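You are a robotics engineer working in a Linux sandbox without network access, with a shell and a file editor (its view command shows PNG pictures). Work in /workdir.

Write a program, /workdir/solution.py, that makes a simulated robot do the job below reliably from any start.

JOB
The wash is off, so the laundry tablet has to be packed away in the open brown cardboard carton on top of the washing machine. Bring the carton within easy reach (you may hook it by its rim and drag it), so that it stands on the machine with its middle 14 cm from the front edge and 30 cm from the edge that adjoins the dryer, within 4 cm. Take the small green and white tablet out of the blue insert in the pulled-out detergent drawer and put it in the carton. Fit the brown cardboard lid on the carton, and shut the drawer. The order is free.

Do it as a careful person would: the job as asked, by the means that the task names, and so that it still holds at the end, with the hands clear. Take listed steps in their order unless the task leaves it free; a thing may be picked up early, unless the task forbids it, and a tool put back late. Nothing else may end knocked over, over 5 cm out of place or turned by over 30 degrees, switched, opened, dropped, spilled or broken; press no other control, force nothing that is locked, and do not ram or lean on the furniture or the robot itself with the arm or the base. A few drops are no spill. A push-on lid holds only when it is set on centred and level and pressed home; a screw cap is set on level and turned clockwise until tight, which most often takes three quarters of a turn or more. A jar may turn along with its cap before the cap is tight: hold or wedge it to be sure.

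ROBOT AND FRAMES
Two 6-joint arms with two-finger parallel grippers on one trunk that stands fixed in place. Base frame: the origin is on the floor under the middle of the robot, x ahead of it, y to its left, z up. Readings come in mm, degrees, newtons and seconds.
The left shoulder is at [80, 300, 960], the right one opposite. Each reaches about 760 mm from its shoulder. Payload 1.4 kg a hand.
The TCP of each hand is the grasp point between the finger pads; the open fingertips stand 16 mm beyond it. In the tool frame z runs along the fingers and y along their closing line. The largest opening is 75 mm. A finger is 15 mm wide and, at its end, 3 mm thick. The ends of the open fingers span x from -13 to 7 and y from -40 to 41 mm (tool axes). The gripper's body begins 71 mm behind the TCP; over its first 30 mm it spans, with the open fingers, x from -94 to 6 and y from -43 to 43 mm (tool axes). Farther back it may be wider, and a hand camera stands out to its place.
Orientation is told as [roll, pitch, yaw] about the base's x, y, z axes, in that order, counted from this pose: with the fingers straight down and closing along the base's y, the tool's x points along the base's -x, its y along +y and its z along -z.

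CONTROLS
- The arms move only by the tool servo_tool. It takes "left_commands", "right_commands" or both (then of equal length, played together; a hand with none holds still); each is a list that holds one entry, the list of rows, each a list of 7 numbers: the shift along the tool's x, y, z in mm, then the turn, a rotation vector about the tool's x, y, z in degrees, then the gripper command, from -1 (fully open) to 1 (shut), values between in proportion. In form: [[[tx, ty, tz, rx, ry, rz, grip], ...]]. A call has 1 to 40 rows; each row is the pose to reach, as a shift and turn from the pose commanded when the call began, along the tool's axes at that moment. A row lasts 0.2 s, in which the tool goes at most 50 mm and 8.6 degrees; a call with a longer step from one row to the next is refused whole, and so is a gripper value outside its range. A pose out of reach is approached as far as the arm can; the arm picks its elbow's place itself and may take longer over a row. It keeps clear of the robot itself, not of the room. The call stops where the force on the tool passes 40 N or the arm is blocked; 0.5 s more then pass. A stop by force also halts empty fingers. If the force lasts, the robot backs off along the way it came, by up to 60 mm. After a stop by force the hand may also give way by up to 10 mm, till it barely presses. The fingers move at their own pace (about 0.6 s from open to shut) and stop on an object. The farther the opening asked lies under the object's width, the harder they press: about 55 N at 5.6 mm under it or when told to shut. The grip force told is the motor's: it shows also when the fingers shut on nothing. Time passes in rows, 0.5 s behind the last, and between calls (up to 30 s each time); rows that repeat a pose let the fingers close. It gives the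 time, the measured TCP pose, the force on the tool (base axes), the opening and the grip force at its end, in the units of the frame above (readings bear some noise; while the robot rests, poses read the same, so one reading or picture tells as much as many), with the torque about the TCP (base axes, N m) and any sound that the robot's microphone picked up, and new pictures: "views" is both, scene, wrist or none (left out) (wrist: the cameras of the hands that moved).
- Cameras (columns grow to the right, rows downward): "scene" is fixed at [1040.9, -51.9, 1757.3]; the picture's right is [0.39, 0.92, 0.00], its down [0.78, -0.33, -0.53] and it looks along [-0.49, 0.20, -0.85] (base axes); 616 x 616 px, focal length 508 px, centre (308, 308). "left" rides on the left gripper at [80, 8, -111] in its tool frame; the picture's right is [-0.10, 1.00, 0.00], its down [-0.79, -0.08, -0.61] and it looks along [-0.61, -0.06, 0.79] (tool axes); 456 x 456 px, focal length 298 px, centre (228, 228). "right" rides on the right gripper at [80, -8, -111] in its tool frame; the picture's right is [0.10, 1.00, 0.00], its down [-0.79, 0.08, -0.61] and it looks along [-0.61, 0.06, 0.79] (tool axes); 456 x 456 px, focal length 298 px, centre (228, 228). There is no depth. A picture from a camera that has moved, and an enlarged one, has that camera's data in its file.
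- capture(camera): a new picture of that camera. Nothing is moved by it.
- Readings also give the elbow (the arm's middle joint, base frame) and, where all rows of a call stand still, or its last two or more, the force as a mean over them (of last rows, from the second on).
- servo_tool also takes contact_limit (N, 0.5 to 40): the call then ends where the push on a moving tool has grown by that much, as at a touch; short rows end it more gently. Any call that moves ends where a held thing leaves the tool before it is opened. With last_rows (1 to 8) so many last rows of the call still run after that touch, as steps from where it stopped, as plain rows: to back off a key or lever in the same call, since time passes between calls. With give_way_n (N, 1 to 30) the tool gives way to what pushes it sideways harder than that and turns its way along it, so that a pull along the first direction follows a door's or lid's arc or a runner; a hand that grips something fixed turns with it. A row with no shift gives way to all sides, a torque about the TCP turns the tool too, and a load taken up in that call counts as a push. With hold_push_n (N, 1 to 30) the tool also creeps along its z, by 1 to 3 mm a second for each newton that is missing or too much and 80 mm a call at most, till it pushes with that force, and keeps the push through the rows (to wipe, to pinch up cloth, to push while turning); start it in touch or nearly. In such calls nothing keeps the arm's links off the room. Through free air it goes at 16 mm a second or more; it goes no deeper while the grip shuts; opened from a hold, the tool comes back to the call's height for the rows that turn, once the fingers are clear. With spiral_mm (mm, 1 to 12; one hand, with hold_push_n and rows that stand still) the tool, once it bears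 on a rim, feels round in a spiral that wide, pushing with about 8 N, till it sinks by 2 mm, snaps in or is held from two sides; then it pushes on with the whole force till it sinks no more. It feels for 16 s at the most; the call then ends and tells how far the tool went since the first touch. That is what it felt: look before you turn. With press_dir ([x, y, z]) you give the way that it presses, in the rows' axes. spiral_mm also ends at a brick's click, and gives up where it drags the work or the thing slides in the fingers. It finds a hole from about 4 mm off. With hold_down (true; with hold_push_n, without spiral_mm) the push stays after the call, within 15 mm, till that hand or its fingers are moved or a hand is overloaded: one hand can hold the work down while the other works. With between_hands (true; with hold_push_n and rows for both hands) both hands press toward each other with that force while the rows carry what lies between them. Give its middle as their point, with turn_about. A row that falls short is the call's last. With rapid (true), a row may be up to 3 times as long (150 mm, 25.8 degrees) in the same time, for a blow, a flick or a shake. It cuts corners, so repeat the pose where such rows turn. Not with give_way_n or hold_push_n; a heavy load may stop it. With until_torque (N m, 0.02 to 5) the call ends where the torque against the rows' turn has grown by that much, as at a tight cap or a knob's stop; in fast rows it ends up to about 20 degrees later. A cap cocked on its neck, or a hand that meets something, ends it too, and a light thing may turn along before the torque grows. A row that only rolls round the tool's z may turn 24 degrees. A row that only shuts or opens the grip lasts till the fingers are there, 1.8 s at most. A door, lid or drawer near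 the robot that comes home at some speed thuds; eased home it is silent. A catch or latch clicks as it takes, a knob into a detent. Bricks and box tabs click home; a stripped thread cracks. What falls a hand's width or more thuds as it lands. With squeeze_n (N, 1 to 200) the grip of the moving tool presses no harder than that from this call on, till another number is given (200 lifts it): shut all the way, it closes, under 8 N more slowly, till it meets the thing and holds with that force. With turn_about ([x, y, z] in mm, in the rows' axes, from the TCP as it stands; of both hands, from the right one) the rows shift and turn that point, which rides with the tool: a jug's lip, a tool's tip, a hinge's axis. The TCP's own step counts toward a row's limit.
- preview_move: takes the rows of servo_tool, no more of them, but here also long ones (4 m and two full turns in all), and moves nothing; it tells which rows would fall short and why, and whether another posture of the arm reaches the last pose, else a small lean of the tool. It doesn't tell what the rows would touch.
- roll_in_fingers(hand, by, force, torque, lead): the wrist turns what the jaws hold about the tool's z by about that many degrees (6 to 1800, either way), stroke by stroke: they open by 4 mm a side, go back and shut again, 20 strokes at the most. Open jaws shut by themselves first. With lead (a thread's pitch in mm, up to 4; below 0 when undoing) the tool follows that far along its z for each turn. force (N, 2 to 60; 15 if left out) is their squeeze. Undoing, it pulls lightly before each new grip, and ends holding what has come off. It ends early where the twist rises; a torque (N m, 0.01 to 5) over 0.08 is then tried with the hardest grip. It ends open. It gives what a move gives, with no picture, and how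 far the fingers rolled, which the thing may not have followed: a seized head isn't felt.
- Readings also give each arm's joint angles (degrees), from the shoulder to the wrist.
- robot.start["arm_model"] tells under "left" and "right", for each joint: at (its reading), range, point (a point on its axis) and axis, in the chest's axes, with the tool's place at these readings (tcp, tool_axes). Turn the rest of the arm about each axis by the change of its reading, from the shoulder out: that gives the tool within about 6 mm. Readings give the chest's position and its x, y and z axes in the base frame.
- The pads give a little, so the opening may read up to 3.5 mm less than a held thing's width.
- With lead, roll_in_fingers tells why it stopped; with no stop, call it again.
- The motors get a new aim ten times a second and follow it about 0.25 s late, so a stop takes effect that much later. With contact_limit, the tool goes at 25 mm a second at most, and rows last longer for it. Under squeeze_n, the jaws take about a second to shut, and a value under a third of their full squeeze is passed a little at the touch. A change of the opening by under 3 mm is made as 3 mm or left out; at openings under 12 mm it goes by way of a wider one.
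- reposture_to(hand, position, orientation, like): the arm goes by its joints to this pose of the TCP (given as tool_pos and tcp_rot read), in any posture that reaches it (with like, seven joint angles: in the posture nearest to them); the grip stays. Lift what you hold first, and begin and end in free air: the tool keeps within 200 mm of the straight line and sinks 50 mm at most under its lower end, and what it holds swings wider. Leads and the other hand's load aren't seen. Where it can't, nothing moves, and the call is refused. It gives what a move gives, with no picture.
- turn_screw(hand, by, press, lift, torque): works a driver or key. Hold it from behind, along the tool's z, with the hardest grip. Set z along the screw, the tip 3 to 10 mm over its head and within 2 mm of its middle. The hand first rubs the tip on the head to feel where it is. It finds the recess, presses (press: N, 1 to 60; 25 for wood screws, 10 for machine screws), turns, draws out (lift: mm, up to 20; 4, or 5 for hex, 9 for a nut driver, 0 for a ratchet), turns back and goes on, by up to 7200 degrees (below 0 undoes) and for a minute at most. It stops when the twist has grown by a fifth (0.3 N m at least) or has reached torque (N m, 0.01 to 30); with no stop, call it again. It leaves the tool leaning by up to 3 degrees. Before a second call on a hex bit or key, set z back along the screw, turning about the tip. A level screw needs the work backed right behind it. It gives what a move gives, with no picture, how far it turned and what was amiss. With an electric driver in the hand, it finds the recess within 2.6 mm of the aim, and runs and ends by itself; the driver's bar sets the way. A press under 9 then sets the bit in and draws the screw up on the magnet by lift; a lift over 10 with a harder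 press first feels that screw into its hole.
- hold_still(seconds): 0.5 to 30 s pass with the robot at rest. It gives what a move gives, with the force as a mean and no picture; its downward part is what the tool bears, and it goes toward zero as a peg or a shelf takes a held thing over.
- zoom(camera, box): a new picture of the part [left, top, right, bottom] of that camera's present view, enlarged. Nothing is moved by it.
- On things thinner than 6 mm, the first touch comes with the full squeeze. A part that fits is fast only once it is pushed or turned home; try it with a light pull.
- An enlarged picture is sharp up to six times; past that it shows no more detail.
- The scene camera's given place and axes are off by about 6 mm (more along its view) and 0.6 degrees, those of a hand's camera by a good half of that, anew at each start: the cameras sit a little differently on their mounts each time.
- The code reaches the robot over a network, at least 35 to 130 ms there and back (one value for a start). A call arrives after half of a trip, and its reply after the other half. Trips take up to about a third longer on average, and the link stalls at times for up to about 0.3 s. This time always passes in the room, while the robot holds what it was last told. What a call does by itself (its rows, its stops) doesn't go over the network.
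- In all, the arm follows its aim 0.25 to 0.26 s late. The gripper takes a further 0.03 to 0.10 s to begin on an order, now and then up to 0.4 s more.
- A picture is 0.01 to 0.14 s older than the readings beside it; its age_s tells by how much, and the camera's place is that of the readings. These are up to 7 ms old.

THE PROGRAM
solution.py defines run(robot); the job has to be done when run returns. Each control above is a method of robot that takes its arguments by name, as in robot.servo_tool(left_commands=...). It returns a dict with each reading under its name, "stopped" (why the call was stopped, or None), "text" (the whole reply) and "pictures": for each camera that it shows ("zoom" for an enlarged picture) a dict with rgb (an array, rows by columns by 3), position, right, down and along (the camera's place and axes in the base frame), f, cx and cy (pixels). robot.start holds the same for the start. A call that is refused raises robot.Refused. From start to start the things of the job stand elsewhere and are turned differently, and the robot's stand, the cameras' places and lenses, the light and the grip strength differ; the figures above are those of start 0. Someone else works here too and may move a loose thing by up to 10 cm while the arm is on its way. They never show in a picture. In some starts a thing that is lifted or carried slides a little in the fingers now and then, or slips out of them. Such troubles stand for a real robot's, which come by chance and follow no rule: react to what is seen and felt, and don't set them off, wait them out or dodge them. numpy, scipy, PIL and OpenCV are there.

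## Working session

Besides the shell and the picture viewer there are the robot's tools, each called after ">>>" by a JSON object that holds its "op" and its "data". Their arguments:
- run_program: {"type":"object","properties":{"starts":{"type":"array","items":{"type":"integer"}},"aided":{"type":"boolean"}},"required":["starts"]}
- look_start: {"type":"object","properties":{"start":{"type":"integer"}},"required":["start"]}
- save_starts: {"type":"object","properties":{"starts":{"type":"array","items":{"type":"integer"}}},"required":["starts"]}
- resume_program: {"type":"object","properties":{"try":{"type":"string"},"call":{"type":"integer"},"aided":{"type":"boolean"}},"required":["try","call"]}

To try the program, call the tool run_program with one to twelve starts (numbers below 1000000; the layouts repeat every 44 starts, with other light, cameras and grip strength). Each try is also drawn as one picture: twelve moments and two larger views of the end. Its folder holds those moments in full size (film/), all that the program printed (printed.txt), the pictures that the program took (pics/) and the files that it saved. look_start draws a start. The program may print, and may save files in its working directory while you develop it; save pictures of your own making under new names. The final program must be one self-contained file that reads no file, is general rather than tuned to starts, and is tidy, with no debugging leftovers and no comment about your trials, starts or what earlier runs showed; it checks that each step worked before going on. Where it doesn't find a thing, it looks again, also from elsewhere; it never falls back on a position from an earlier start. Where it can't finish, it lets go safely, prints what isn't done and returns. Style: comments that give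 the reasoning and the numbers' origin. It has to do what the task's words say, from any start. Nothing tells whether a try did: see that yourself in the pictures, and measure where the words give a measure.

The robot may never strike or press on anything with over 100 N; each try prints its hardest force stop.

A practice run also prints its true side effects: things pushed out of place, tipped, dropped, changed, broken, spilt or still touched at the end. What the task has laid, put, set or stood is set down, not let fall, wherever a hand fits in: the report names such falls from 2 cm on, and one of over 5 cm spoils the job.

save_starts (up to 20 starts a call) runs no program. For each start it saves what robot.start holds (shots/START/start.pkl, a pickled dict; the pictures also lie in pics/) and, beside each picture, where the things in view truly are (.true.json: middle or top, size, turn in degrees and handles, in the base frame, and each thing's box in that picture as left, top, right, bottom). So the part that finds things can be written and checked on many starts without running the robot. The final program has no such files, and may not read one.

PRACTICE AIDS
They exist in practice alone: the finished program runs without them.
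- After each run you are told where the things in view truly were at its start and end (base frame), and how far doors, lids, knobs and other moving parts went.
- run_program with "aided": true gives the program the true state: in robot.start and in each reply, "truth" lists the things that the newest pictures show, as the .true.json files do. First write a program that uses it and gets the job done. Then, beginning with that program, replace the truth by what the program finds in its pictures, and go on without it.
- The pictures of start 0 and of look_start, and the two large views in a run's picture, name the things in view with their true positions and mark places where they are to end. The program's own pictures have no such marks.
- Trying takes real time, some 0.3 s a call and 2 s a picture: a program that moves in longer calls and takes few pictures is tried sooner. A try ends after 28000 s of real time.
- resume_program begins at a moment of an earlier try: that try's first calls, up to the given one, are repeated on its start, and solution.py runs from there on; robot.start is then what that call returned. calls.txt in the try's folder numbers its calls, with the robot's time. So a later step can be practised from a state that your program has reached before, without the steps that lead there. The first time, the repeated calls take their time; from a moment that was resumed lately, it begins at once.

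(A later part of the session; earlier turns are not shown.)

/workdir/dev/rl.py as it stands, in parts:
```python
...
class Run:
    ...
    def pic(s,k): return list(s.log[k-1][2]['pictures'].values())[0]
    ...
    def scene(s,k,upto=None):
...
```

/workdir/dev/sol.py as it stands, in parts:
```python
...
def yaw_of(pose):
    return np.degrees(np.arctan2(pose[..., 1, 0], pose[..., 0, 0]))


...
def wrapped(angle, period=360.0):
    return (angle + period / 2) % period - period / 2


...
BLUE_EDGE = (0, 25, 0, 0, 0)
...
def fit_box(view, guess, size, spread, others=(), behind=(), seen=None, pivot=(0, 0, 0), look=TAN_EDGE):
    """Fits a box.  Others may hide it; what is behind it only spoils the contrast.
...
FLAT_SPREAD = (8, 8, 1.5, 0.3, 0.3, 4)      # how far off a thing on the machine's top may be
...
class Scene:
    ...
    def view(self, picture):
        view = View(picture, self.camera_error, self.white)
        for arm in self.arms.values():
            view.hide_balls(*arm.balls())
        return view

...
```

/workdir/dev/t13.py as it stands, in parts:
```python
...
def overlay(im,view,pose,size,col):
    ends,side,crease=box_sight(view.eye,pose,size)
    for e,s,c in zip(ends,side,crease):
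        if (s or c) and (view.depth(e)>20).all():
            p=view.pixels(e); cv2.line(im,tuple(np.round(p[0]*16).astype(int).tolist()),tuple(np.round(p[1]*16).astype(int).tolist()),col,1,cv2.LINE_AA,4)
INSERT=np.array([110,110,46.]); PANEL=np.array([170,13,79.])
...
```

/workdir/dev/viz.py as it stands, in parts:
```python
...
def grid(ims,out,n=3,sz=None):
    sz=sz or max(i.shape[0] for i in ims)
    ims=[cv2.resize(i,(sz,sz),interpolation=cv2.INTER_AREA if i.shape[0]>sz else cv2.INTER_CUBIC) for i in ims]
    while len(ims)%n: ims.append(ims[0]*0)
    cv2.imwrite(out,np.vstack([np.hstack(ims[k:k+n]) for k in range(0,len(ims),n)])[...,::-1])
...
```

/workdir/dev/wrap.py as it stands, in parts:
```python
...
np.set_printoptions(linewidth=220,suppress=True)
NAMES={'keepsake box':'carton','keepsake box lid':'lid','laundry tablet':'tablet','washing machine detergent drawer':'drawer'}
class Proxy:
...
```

```bash
cd /workdir/dev; sed -i "s/'washing machine detergent drawer':'drawer'}/'washing machine detergent drawer':'drawer','detergent insert':'insert','laundry soap bar':'soap'}/" wrap.py; cat > t15.py <<'EOF'
from rl import *
from t13lib import overlay
ims=[]
for name in sys.argv[1:]:
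    r=Run(name); last=None
    for k,(n,_,x) in enumerate(r.log,1):
        for t in x.get('truth') or []:
            if t['name']=='detergent insert' and (t['centre'],t['yaw'])!=last: last=(t['centre'],t['yaw']); print('   ',k,r.lines[k-1].split()[1],last)
        if 'find_tablet' in r.lines[k-1] and k<120:
            sc=r.scene(k) if k<12 else sc; view=sc.view(r.pic(k)); view.cover[:]=1e6
            p,sup,sh=fit_box(view,sc.insert,INSERT,FLAT_SPREAD,look=BLUE_EDGE)
            print(name,k,round(sup,2),round(sh,2),(p[:3,3]-last[0]).round(1),round(wrapped(yaw_of(p)-last[1],90),1))
            im=r.pic(k)['rgb'].copy(); overlay(im,view,p,INSERT,(0,255,0)); ims.append(im)
viz.grid(ims[::2][:8],'/tmp/p.png',n=4,sz=400)
EOF
python3 - <<'EOF'
s=open('t13.py').read(); open('t13lib.py','w').write(s[:s.index('INSERT=')])
EOF
OMP_NUM_THREADS=1 python3 t15.py 024_start3 024_start38 024_start14
```

```text
    1 get_bearings.glide.play ([404.0, -58.0, 766.0], 0.0)
024_start3 10 0.71 1.0 [-3.9  2.9 -2.7] 0.0
    16 pack_tablet.take.reach.glide.play ([404.0, -59.0, 766.0], -1.0)
    20 pack_tablet.take.grip.play ([406.0, -56.0, 766.0], 0.0)
    21 pack_tablet.take.glide.play ([396.0, -49.0, 766.0], -2.0)
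    24 stand_back.end_errand.glide.play ([397.0, -51.0, 766.0], -2.0)
    25 stand_back.end_errand.grip.play ([397.0, -56.0, 766.0], -3.0)
024_start3 31 0.7 1.0 [-3.2  2.1 -2.1] 0.5
    38 pack_tablet.take.reach.glide.play ([398.0, -61.0, 766.0], -2.0)
    42 pack_tablet.take.grip.play ([404.0, -63.0, 766.0], -1.0)
    43 pack_tablet.take.glide.play ([398.0, -55.0, 766.0], -4.0)
    46 stand_back.end_errand.glide.play ([410.0, -69.0, 766.0], -1.0)
    48 stand_back.end_errand.glide.play ([405.0, -68.0, 766.0], -2.0)
024_start3 53 0.61 0.93 [-2.8 11.5 -1. ] 1.0
024_start3 69 0.59 0.93 [-3.1 11.8 -1.4] 1.0
    74 pack_tablet.take.reach.glide.play ([408.0, -70.0, 766.0], 0.0)
    75 pack_tablet.take.reach.settle.glide.play ([409.0, -70.0, 766.0], 0.0)
    78 stand_back.travel.play ([410.0, -70.0, 766.0], 0.0)
024_start3 82 0.58 0.93 [-3.5 14.6 -1.6] -0.2
024_start3 91 0.58 0.93 [-3.5 14.6 -1.6] -0.2
    97 pack_tablet.take.reach.glide.play ([410.0, -69.0, 766.0], 0.0)
    101 pack_tablet.take.grip.play ([410.0, -68.0, 766.0], 1.0)
    102 pack_tablet.take.glide.play ([399.0, -55.0, 766.0], 4.0)
    105 stand_back.end_errand.glide.play ([399.0, -54.0, 766.0], 5.0)
024_start3 112 0.74 0.82 [-3.   2.3 -1.8] -0.2
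    119 pack_tablet.take.reach.glide.play ([401.0, -56.0, 766.0], 5.0)
    123 pack_tablet.take.grip.play ([402.0, -62.0, 766.0], 5.0)
    129 stand_back.end_errand.glide.play ([401.0, -61.0, 766.0], 6.0)
    1 get_bearings.glide.play ([454.0, -108.0, 766.0], 0.0)
024_start38 10 0.63 1.0 [ 2.6 -0.9  3.2] -0.2
024_start38 31 0.62 1.0 [ 2.  -0.8  2.8] -0.2
024_start38 51 0.63 1.0 [ 2.7 -1.   3.3] -0.2
    58 pack_tablet.take.reach.glide.play ([454.0, -107.0, 766.0], -1.0)
    60 pack_tablet.take.grip.play ([455.0, -109.0, 766.0], -1.0)
    65 stand_back.end_errand.grip.play ([455.0, -102.0, 766.0], -1.0)
    66 stand_back.end_errand.glide.play ([454.0, -102.0, 766.0], -1.0)
024_start38 71 0.75 1.0 [-4.4  1.8 -2.6] -0.1
    79 pack_tablet.take.reach.glide.play ([454.0, -101.0, 766.0], -1.0)
    80 pack_tablet.take.reach.settle.glide.play ([454.0, -100.0, 766.0], -2.0)
    81 pack_tablet.take.grip.play ([454.0, -102.0, 766.0], -2.0)
    86 stand_back.end_errand.grip.play ([454.0, -95.0, 766.0], -2.0)
024_start38 92 0.8 1.0 [-4.1  1.4 -2.2] 0.0
    98 pack_tablet.take.reach.glide.play ([454.0, -94.0, 766.0], -3.0)
    99 pack_tablet.take.reach.settle.glide.play ([455.0, -95.0, 766.0], -3.0)
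    100 pack_tablet.take.grip.play ([455.0, -96.0, 766.0], -3.0)
    105 stand_back.end_errand.grip.play ([455.0, -92.0, 766.0], -3.0)
024_start38 111 0.81 1.0 [-4.3  1.8 -2.3] 0.1
    119 pack_tablet.take.grip.play ([456.0, -93.0, 766.0], -3.0)
    124 stand_back.end_errand.grip.play ([455.0, -92.0, 766.0], -4.0)
    140 pack_tablet.take.grip.play ([457.0, -91.0, 766.0], -4.0)
    141 pack_tablet.take.glide.play ([456.0, -91.0, 766.0], -3.0)
    146 stand_back.end_errand.glide.play ([454.0, -90.0, 766.0], -3.0)
    165 pack_tablet.take.glide.play ([449.0, -88.0, 766.0], -1.0)
    185 pack_tablet.take.grip.play ([450.0, -87.0, 766.0], -1.0)
    209 pack_tablet.take.grip.play ([449.0, -87.0, 766.0], -1.0)
    210 pack_tablet.take.glide.play ([439.0, -83.0, 766.0], 2.0)
    214 end_errand.grip.play ([440.0, -86.0, 766.0], 2.0)
    1 get_bearings.glide.play ([593.0, 38.0, 766.0], -135.0)
024_start14 10 0.88 1.0 [-2.   1.6 -2.5] 0.2
024_start14 28 0.87 1.0 [-2.   1.7 -2.5] 0.2
024_start14 51 0.76 1.0 [-0.2  2.5 -0. ] 0.1
024_start14 61 0.75 1.0 [-0.3  2.5 -0.1] -0.0
024_start14 81 0.76 1.0 [-0.   2.6  0.2] 0.1
    91 pack_tablet.take.reach.settle.glide.play ([594.0, 39.0, 766.0], -135.0)
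    93 pack_tablet.take.grip.play ([593.0, 41.0, 766.0], -135.0)
    94 pack_tablet.take.glide.play ([592.0, 40.0, 766.0], -135.0)
    98 stand_back.end_errand.grip.play ([594.0, 39.0, 766.0], -135.0)
024_start14 104 0.75 1.0 [-0.1  2.8 -0.1] 0.4
024_start14 108 0.77 1.0 [-0.2  2.7 -0.3] 0.5
024_start14 112 0.76 1.0 [-0.1  2.8 -0.2] 0.5
024_start14 116 0.75 1.0 [-0.1  2.7 -0.2] 0.5
```

View /tmp/p.png

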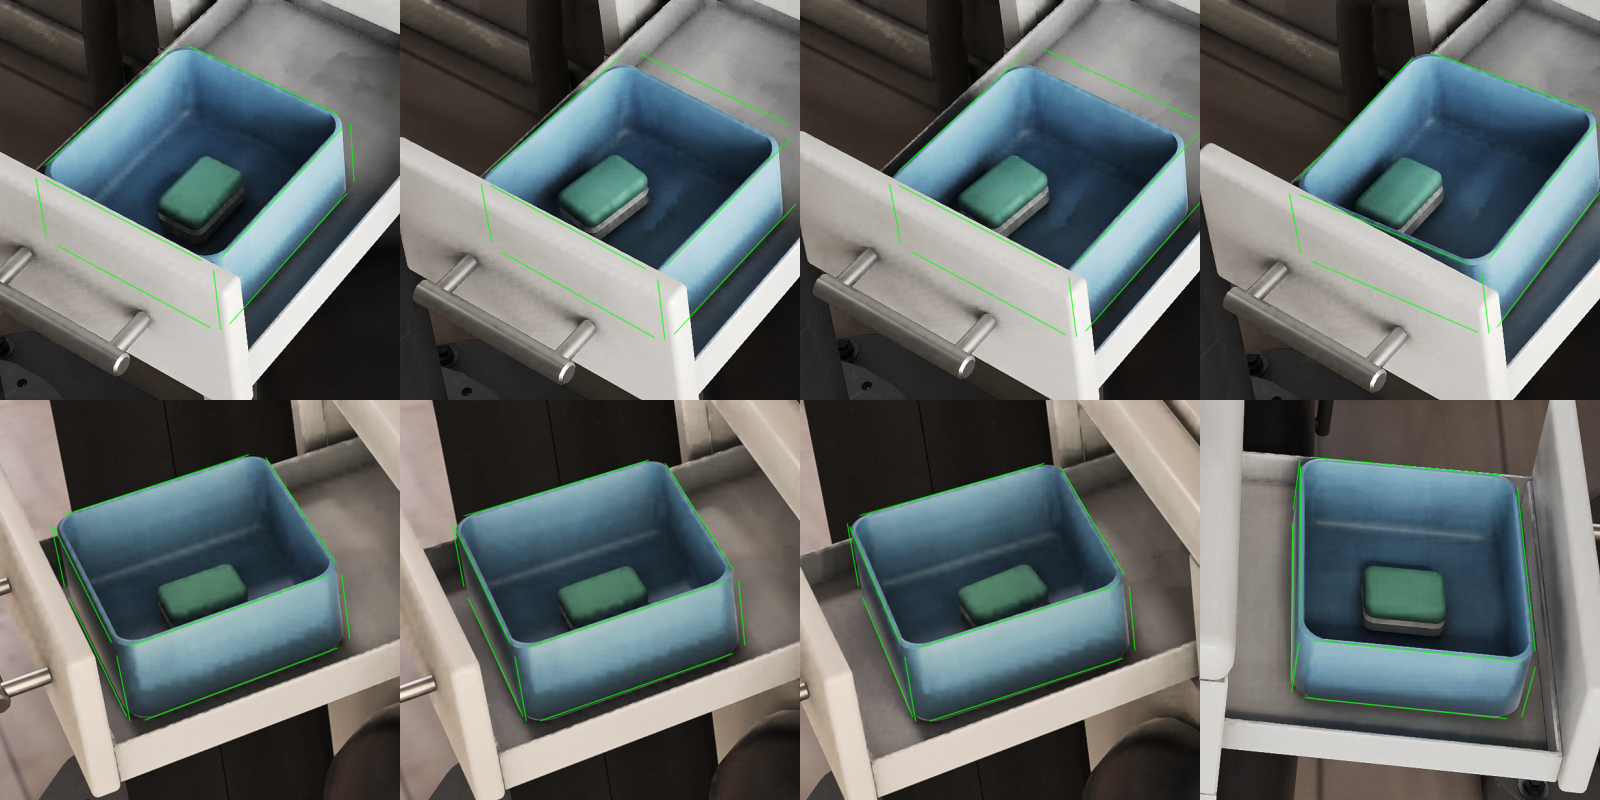

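```bash
cd /workdir; wc -l src/*.py; cat src/10_head.py src/20_arm.py
```

```text
   160 src/10_head.py
   128 src/20_arm.py
   355 src/30_vision.py
   178 src/40_motion.py
   386 src/50_scene.py
   380 src/60_plan.py
   468 src/70_job.py
  2055 total
"""Pack the laundry tablet away in the carton on the washing machine.

The scene camera finds the machine, the carton, the lid, the soap and the tablet by fitting
their outlines to the picture.  Every hand pose is then chosen by a search over a kinematic
and a collision model of the arms, so nothing depends on where the robot stands.

The lid is wider than the grip and lies closed side up.  It is therefore slid part way over an
edge of the machine and taken there between its top and the foot of its skirt.  It has only 1 mm
of play on the carton, less than the soft arms can keep to, so the carton itself guides it: the
lid is laid on overhanging toward the hand, drawn sideways against one wall till its skirt falls
over the other too, and then pushed home like a sliding lid.

Lengths are in mm and angles in degrees.  A pose is a 4 x 4 matrix; stacks of them are worked
on at once.
"""
import itertools
from collections import namedtuple
from contextlib import contextmanager, suppress

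import cv2
import numpy as np
from scipy.ndimage import gaussian_filter1d
from scipy.spatial.transform import Rotation

# Outer sizes of the loose things; each thing's frame lies at its middle.
CARTON = np.array([192.0, 132.0, 96.0])
LID = np.array([200.0, 140.0, 25.0])
SOAP = np.array([80.0, 52.0, 28.0])
TABLET = np.array([40.0, 28.0, 18.0])
INSERT = np.array([110.0, 110.0, 46.0])
CARD = 3.0                                  # thickness of the cardboard
BEVEL = 1.8                                 # its folds are round, so a top face ends this much sooner

# The machine's frame lies on the floor under the middle of the pulled-out insert; x runs along
# the front toward the dryer and y toward the wall.  Figures are triangulated from pictures.
TOP = 850.0                                 # height of the machine's top
RIM = TOP + CARTON[2]
LEFT, RIGHT, FRONT, BACK = -103.0, 473.0, 85.0, 554.0
SHOULDER = 98.0                             # the front edge is rounded; the flat top begins here
WALL = 600.0
INSERT_FLOOR, INSERT_RIM, INSERT_HALF = 745.0, 745.0 + INSERT[2], INSERT[0] / 2
PANEL_FACE, PANEL_TOP, PANEL_HALF = -83.0, 819.0, 85.0      # the open drawer's front
DRAWER_TRAVEL = 170.0
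GOAL = np.array([RIGHT + 6 - 300, SHOULDER + 140])          # 6: that edge is rounded too
GOAL_TOLERANCE = 40.0

# The robot's own cross beam, and its camera pole and column (x, radius, from z, to z).
BEAM = np.array([[-80.0, -434.0, 793.0], [161.0, 434.0, 859.0]])
POSTS = ((-46.0, 26.0, 900.0, 1400.0), (0.0, 85.0, 300.0, 600.0))
HANDS = ("left", "right")


class Setback(Exception):
    """A step didn't work out; the job looks again and plans anew."""


class Stopped(Setback):
    """A move was cut short by a force, or by the loss of what was held."""


class Unseen(Setback):
    """Something isn't to be seen; the arms make way for another look."""


# ---------------------------------------------------------------- poses

def shift(x=0.0, y=0.0, z=0.0):
    x, y, z = np.broadcast_arrays(x, y, z)
    pose = np.tile(np.eye(4), x.shape + (1, 1))
    pose[..., :3, 3] = np.stack([x, y, z], -1)
    return pose


def turn(axis, angle):
    angle = np.radians(angle)
    i, j = {"x": (1, 2), "y": (2, 0), "z": (0, 1)}[axis]
    pose = np.tile(np.eye(4), np.shape(angle) + (1, 1))
    pose[..., i, i] = pose[..., j, j] = np.cos(angle)
    pose[..., j, i] = np.sin(angle)
    pose[..., i, j] = -np.sin(angle)
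    return pose


def moved(vector):
    return shift(*np.moveaxis(np.asarray(vector, float), -1, 0))


def standing(x, y, z, yaw):
    return shift(x, y, z) @ turn("z", yaw)


def inverse(pose):
    back = np.swapaxes(pose, -1, -2).copy()
    back[..., 3, :3] = 0
    back[..., :3, 3] = -np.einsum("...ji,...j->...i", pose[..., :3, :3], pose[..., :3, 3])
    return back


def placed(pose, points):
    return np.asarray(points, float) @ np.swapaxes(pose[..., :3, :3], -1, -2) + pose[..., None, :3, 3]


def nudged(pose, step):
    """The pose shifted by step[:3] and turned about its own origin by step[3:], in base axes."""
    out = pose.copy()
    out[:3, :3] = Rotation.from_rotvec(step[3:], degrees=True).as_matrix() @ pose[:3, :3]
    out[:3, 3] += step[:3]
    return out


def step_between(a, b):
    spin = Rotation.from_matrix(b[:3, :3] @ a[:3, :3].T).as_rotvec(degrees=True)
    return np.concatenate([b[:3, 3] - a[:3, 3], spin])


def yaw_of(pose):
    return np.degrees(np.arctan2(pose[..., 1, 0], pose[..., 0, 0]))


def tilt_of(pose):
    return np.degrees(np.arccos(np.clip(pose[..., 2, 2], -1, 1)))


def wrapped(angle, period=360.0):
    return (angle + period / 2) % period - period / 2


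def norm(vectors):
    return np.linalg.norm(vectors, axis=-1)


def combinations(*axes):
    return [grid.ravel() for grid in np.meshgrid(*axes, indexing="ij")]


def corners(size):
    return np.array(list(itertools.product((-0.5, 0.5), repeat=3))) * size


DOWN = np.diag([-1.0, 1.0, -1.0, 1.0])      # the tool's axes at roll, pitch, yaw = 0


def pointing(heading, dip, roll=0.0):
    """Tool axes with the fingers along a heading, dipped below the level and rolled about z."""
    return turn("z", heading) @ turn("y", np.subtract(dip, 90)) @ DOWN @ turn("z", roll)


SEAT = shift(z=(CARTON[2] - LID[2]) / 2 + CARD)             # the seated lid in the carton's frame
SKIRT = LID[2] - CARD


def askew(fall, offset, lift=0.0):
    """The lid off its seat, in the carton's frame; fall and offset are level vectors.

    It slopes by fall across the carton and lies lift above the rim at its lowest side or corner.
    """
    slope = np.degrees(np.arctan(fall / (CARTON - np.abs(offset))))
    corner = np.sign(fall) * CARTON / 2 + [0, 0, LID[2] / 2 - CARD]
    return (SEAT @ moved(corner + [0, 0, lift]) @ turn("y", slope[..., 0]) @ turn("x", -slope[..., 1])
            @ moved(offset - corner))
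# ---------------------------------------------------------------- the arm's model

# Link lengths and offsets, read off robot.start["arm_model"].
UPPER_ARM, FOREARM, FOREARM_BEND, WRIST_LINK = 264.0, 252.2, 13.8, 74.2
HAND_LENGTH, FINGER_OFFSET, SHOULDER_OFFSET = 166.0, 44.6, 20.0
TIP = 16.0                                  # the fingertips stand this far beyond the TCP
WIDEST = 75.0
HAND_CAMERA = shift(80, 0, -111) @ turn("y", -38) @ turn("z", 90)       # in the tool's frame
# Joints as used here: swing, shoulder, elbow, wrist pitch, wrist yaw, roll; left-turning for
# both arms.  The elbow stays bent and the wrist yaw short of its singular ends.
JOINT_LOW = np.array([-140.0, -80.0, 32.0, -88.0, -76.0, -118.0])
JOINT_HIGH = np.array([140.0, 118.0, 170.0, 88.0, 76.0, 118.0])


def arm_base(hand):
    return np.array([60.0, 300.0 if hand == "left" else -300.0, 960.0])


def bearing(hand, point):
    away = point - arm_base(hand)
    return np.degrees(np.arctan2(away[..., 1], away[..., 0]))


def arm_frames(hand, joints):
    """Frames at the elbow, the wrist's pitch axis, its yaw axis and the TCP."""
    swing, shoulder, elbow, pitch, yaw, roll = np.moveaxis(joints, -1, 0)
    at_elbow = (moved(arm_base(hand)) @ turn("z", swing) @ shift(SHOULDER_OFFSET)
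                @ turn("y", shoulder) @ shift(z=UPPER_ARM))
    at_pitch = at_elbow @ turn("y", elbow - FOREARM_BEND) @ shift(z=FOREARM)
    at_yaw = at_pitch @ turn("y", pitch + FOREARM_BEND) @ shift(z=WRIST_LINK)
    tool = at_yaw @ turn("x", -yaw) @ turn("z", roll) @ shift(FINGER_OFFSET, 0, HAND_LENGTH)
    return at_elbow, at_pitch, at_yaw, tool


def arm_joints(hand, tool):
    """The joints for a tool pose (elbow up); out of reach, those of the stretched arm toward it."""
    wrist = placed(tool, [[-FINGER_OFFSET, 0, -HAND_LENGTH]])[..., 0, :] - arm_base(hand)
    swing = np.degrees(np.arctan2(wrist[..., 1], wrist[..., 0]))
    local = turn("z", -swing) @ tool
    yaw = np.degrees(np.arcsin(np.clip(local[..., 1, 2], -1, 1)))
    slope = np.arctan2(local[..., 0, 2], local[..., 2, 2]) % (2 * np.pi)
    out = norm(wrist[..., :2]) - SHOULDER_OFFSET - WRIST_LINK * np.sin(slope)
    up = wrist[..., 2] - WRIST_LINK * np.cos(slope)
    bend = np.arccos(np.clip((out ** 2 + up ** 2 - UPPER_ARM ** 2 - FOREARM ** 2)
                             / (2 * UPPER_ARM * FOREARM), -1, 0.99))
    shoulder = np.degrees(np.arctan2(out, up) - np.arctan2(FOREARM * np.sin(bend),
                                                           UPPER_ARM + FOREARM * np.cos(bend)))
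    elbow, slope = np.degrees(bend) + FOREARM_BEND, np.degrees(slope)
    roll = yaw_of(turn("x", yaw) @ turn("y", -slope) @ local)
    return np.stack([swing, shoulder, elbow, slope - shoulder - elbow, yaw, roll], -1)


def joint_slack(joints):
    """Degrees to the nearest limit.  The elbow's last ones gain little reach, so 2 mm count as one."""
    reach_left = (UPPER_ARM + FOREARM) * (1 - np.cos(np.radians(joints[..., 2] - FOREARM_BEND) / 2))
    return np.minimum(np.minimum(joints - JOINT_LOW, JOINT_HIGH - joints).min(-1), (reach_left - 6) / 2)


# The hand as balls (x, y, z, radius) in the tool's frame, sized from enlarged pictures.  A finger
# is a flat plate inside and a wedge outside; its y counts from the inner face.
FINGER_BALLS = np.array([[-1, 2, 13, 3], [-3, 4, 4, 5], [0, 6, -8, 6], [-11, 5, -8, 6],
                         [-2, 8, -22, 8], [-19, 6, -22, 7], [-4, 10, -36, 10], [-30, 7, -37, 9],
                         [-5, 13, -52, 12], [-30, 10, -52, 11], [-55, 8, -53, 10], [-82, 7, -56, 10]], float)
BODY_BALLS = np.array([[x, y, -78, 17] for x in (-10, -44, -78) for y in (-27, 27)]
                      + [[-45, 0, z, 32] for z in (-105, -140, -175)]
                      + [[10, 0, -122, 10], [35, 0, -122, 10], [58, 0, -122, 10], [84, 0, -122, 19]], float)
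FINGERS = range(2 * len(FINGER_BALLS))      # where these lie among an arm's balls
FINGER_ENDS = [i + k * len(FINGER_BALLS) for k in (0, 1) for i in range(6)]


def hand_balls(gap):
    finger = FINGER_BALLS + [0, gap / 2, 0, 0]
    return np.vstack([finger, finger * [1, -1, 1, 1], BODY_BALLS])


def arm_balls(hand, joints, gap):
    """Centres and radii of the balls that fill the hand and the arm."""
    at_elbow, at_pitch, at_yaw, tool = arm_frames(hand, joints)
    parts = [(tool, hand_balls(gap)),
             (at_yaw, np.array([[-62, 0, -5, 44.0]])),
             (at_pitch, np.array([[0, 0, 0, 46], [0, 0, -65, 36], [0, 0, -125, 38], [0, 0, -185, 42.0]])),
             (at_elbow, np.array([[0, 0, 0, 58], [0, 0, -70, 40], [0, 0, -140, 38.0]]))]
    return (np.concatenate([placed(frame, balls[:, :3]) for frame, balls in parts], -2),
            np.concatenate([balls[:, 3] for _, balls in parts]))


# ---------------------------------------------------------------- obstacles

def block(low, high, frame=np.eye(4)):
    """An obstacle: the pose of a box's middle and its size."""
    low, high = np.array(low, float), np.array(high, float)
    return frame @ moved((low + high) / 2), high - low


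def hollow(pose, size, wall):
    """The four walls and the floor of an open box."""
    x, y, z = size / 2
    return [block(low, high, pose) for low, high in (
        ((-x, -y, -z), (wall - x, y, z)), ((x - wall, -y, -z), (x, y, z)),
        ((-x, -y, -z), (x, wall - y, z)), ((-x, y - wall, -z), (x, y, z)),
        ((-x, -y, -z), (x, y, wall - z)))]


def distance_to(blocks, points):
    """Distance of points (..., n, 3) from the nearest block, negative inside."""
    flat = np.ascontiguousarray(np.insert(np.float32(points).reshape(-1, 3), 3, 1, 1).T)
    nearest = np.full(flat.shape[1], np.inf, np.float32)
    for pose, size in blocks:
        over = np.abs(np.float32(inverse(pose)[:3]) @ flat) - np.float32(size[:, None] / 2)
        distance = np.sqrt((np.maximum(over, 0) ** 2).sum(0)) + np.minimum(over.max(0), 0)
        nearest = np.minimum(nearest, distance)
    return nearest.reshape(points.shape[:-1])


def hand_room(tools, blocks, gap, skip=()):
    """The least distance of the hand alone from the blocks."""
    balls = np.delete(hand_balls(gap), list(skip), 0)
    return (distance_to(blocks, placed(tools, balls[:, :3])) - balls[:, 3]).min(-1)


def footprint_gap(pose_a, size_a, pose_b, size_b):
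    """The widest gap along any side's normal between two upright boxes, negative if they overlap."""
    gaps = []
    for one, size, other, other_size in ((pose_a, size_a, pose_b, size_b), (pose_b, size_b, pose_a, size_a)):
        seen = inverse(one) @ other
        reach = np.abs(seen[..., :2, :3]) @ (other_size / 2)
        gaps.append((np.abs(seen[..., :2, 3]) - reach - size[:2] / 2).max(-1))
    return np.maximum(*gaps)
```

```bash
cd /workdir; cat src/40_motion.py
```

```text
# ---------------------------------------------------------------- moving

def tight(margin, roomy):
    """The cost of a margin: 0 from roomy on, 10 at none, infinite below."""
    return np.where(margin >= 0, 10 * np.maximum(1 - margin / roomy, 0) ** 2, np.inf)


class Link:
    """The robot, and its latest readings."""

    def __init__(self, robot):
        self.robot, self.readings = robot, robot.start

    def call(self, name, **arguments):
        try:
            reply = getattr(self.robot, name)(**arguments)
        except self.robot.Refused as refusal:
            raise Setback(f"{name} was refused: {refusal}")
        if "left_tool_pos" in reply:
            self.readings = reply
        return reply


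class Arm:
    """One arm.  Rows count from the commanded pose, which isn't read back, so it is kept here."""

    def __init__(self, link, hand):
        self.link, self.hand = link, hand
        self.aim, self.gap = self.pose, min(self.opening, WIDEST)
        self.load = np.zeros((0, 4))        # balls in the tool's frame that fill what is carried
        self.trail = [self.aim]             # the poses commanded since the hand was last in free air
        self.shunned = np.zeros((0, 6))     # joints at which something went wrong

    @property
    def pose(self):
        roll, pitch, yaw = self.link.readings[self.hand + "_tcp_rot"]
        return (moved(self.link.readings[self.hand + "_tool_pos"])
                @ turn("z", yaw) @ turn("y", pitch) @ turn("x", roll) @ DOWN)

    @property
    def opening(self):
        return self.link.readings[self.hand + "_finger_gap"]

    @property
    def force(self):
        return np.array(self.link.readings[self.hand + "_wrist_force"])

    @property
    def holding(self):
        return self.gap == 0 and self.opening > 8

    def failure(self, reason, kind=Setback):
        """A setback to be raised; later plans keep away from this posture if they can."""
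        self.shunned = np.vstack([self.shunned, arm_joints(self.hand, self.pose)])
        return kind(reason)

    def balls(self):
        return arm_balls(self.hand, arm_joints(self.hand, self.pose), self.opening)

    def play(self, poses, **options):
        """Runs through the poses, one a row, and gives the last reply."""
        # A row beyond the arm's stretch would end the call, so it is drawn in.
        poses = arm_frames(self.hand, arm_joints(self.hand, np.array(poses)))[3]
        for first in range(0, len(poses), 40):
            part = poses[first:first + 40]
            steps = inverse(self.aim) @ part
            rows = np.column_stack([steps[:, :3, 3], Rotation.from_matrix(steps[:, :3, :3]).as_rotvec(degrees=True),
                                    np.full(len(part), 1 - 2 * self.gap / WIDEST)])
            reply = self.link.call("servo_tool", **{self.hand + "_commands": [rows.tolist()]}, **options)
            fell_short = "out of reach" in reply["text"] and norm(part[-1, :3, 3] - self.pose[:3, 3]) > 35
            if reply["stopped"] or fell_short:
                self.aim = self.pose
                raise self.failure(reply["stopped"] or "the hand fell short", Stopped)
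            self.aim = part[-1]
            self.trail += list(part)
        return reply

    def glide(self, *goals, pace=10.0):
        """Goes straight from pose to pose, by pace mm a row at most."""
        poses = [self.aim]
        for goal in goals:
            start, step = poses[-1], step_between(poses[-1], goal)
            count = int(max(norm(step[:3]) / pace, norm(step[3:]) / min(pace / 4, 7))) + 1
            poses += [nudged(start, step * (i + 1) / count) for i in range(count)]
        return self.play(poses[1:])

    def offset(self, goal):
        """The command for a goal near by: it keeps the present lead of the command over the tool."""
        return nudged(goal, step_between(self.pose, self.aim))

    def settle(self, goal, within=2.5, at_worst=13.0):
        """Takes out what the soft joints left over; far out and loaded they sag by up to 25 mm."""
        for _ in range(3):
            miss = step_between(self.pose, goal)
            if norm(miss[:3]) < within and norm(miss[3:]) < within / 2:
                return
            aim = nudged(self.aim, 0.85 * miss)
            lead = aim[:3, 3] - goal[:3, 3]
            self.glide(moved(lead * (32 / max(norm(lead), 32) - 1)) @ aim)
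        if norm(goal[:3, 3] - self.pose[:3, 3]) > at_worst:
            raise self.failure("something holds the hand back")

    def reach(self, *goals):
        """Goes slowly through poses near by and settles on the last."""
        self.glide(*(self.offset(goal) for goal in goals), pace=8)
        self.settle(goals[-1])

    def grip(self, gap, **options):
        self.gap = gap
        return self.play([self.aim], **options)

    def clearance(self, joints, blocks, gap=None, skip=()):
        """The least distance of the arm, and of its load, from the blocks."""
        centres, radii = arm_balls(self.hand, joints, self.gap if gap is None else gap)
        radii[list(skip)] = -1000
        if len(self.load):
            centres = np.concatenate([centres, placed(arm_frames(self.hand, joints)[3], self.load[:, :3])], -2)
            radii = np.concatenate([radii, self.load[:, 3]])
        return (distance_to(blocks, centres) - radii).min(-1)

    def rate(self, paths, blocks, gap, spare, slack=0.0, skip=()):
        """A cost for each path (..., poses, 4, 4): 0 if it is roomy, infinite if it can't be run.

        It needs spare mm to all blocks and slack degrees to all joint limits.
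        """
        joints = arm_joints(self.hand, paths)
        free = joint_slack(joints).min(-1) - slack
        able = (free > 0) & (np.abs(np.diff(joints, axis=-2)).max((-2, -1), initial=0) < 70)
        cost = np.where(able, tight(free, 20), np.inf)
        for failed in self.shunned:
            cost += 20 * (np.abs(joints - failed).max(-1) < 10).any(-1)
        if blocks and able.any():
            cost[able] += tight(self.clearance(joints[able], blocks, gap, skip).min(-1) - spare, 15)
        return cost

    def routes(self, start, goal):
        """Ways from joints to joints, the likeliest first: straight up and over, swung over, at random."""
        heights = np.array([0, 40, 80, 130])
        raised = arm_joints(self.hand, shift(z=heights) @ arm_frames(self.hand, np.array([[start], [goal]]))[3])
        for a, b in sorted(itertools.product(range(len(heights)), repeat=2), key=sum):
            yield np.array([start, raised[0, a], raised[1, b], goal])
        lift = np.array([0, -1.0, 0, 0, 0, 0])
        for a, b in sorted(itertools.product((0, 10, 18, 30, 45), repeat=2), key=sum):
            yield np.array([start, start + a * lift, goal + b * lift, goal])
        rng = np.random.default_rng(0)
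        for width in np.linspace(5, 35, 400):
            yield np.array([start, *(end + width * (lift + 0.7 * rng.normal(size=6)) for end in (start, goal)), goal])

    def travel(self, goal, blocks, pace=36.0):
        """Goes to a pose through free air, with 18 mm to spare except near the two ends."""
        ends = arm_joints(self.hand, np.array([self.aim, goal]))
        spare = self.clearance(ends, blocks)
        low, high = np.minimum(JOINT_LOW, ends.min(0)), np.maximum(JOINT_HIGH, ends.max(0))
        for route in self.routes(*ends):
            route = np.clip(route, low, high)
            joints = np.concatenate([np.linspace(a, b, int(np.abs(b - a).max() / 1.5) + 2)
                                     for a, b in zip(route, route[1:])])
            poses = arm_frames(self.hand, joints)[3]
            way = np.cumsum(np.append(0, norm(np.diff(poses[:, :3, 3], axis=0))))
            needed = np.minimum(18, np.minimum(spare[0] + 0.15 * way, spare[1] + 0.15 * (way[-1] - way)) - 3)
            if (self.clearance(joints, blocks) >= needed).all():
                break
        else:
            raise Setback(f"the {self.hand} arm has no clear way")
        rows = []
        for a, b in zip(route, route[1:]):
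            count = 1
            while np.abs(b - a).max() > 0.01:
                leg = arm_frames(self.hand, np.linspace(a, b, count + 1))[3]
                steps = np.array([step_between(p, q) for p, q in zip(leg, leg[1:])])
                if norm(steps[:, :3]).max() < pace and norm(steps[:, 3:]).max() < pace / 4.5:
                    rows += [*leg[1:], leg[-1]]             # the repeated row keeps the corner
                    break
                count += 1
        try:
            self.play(rows or [goal])
        finally:
            self.trail = [self.aim]
```

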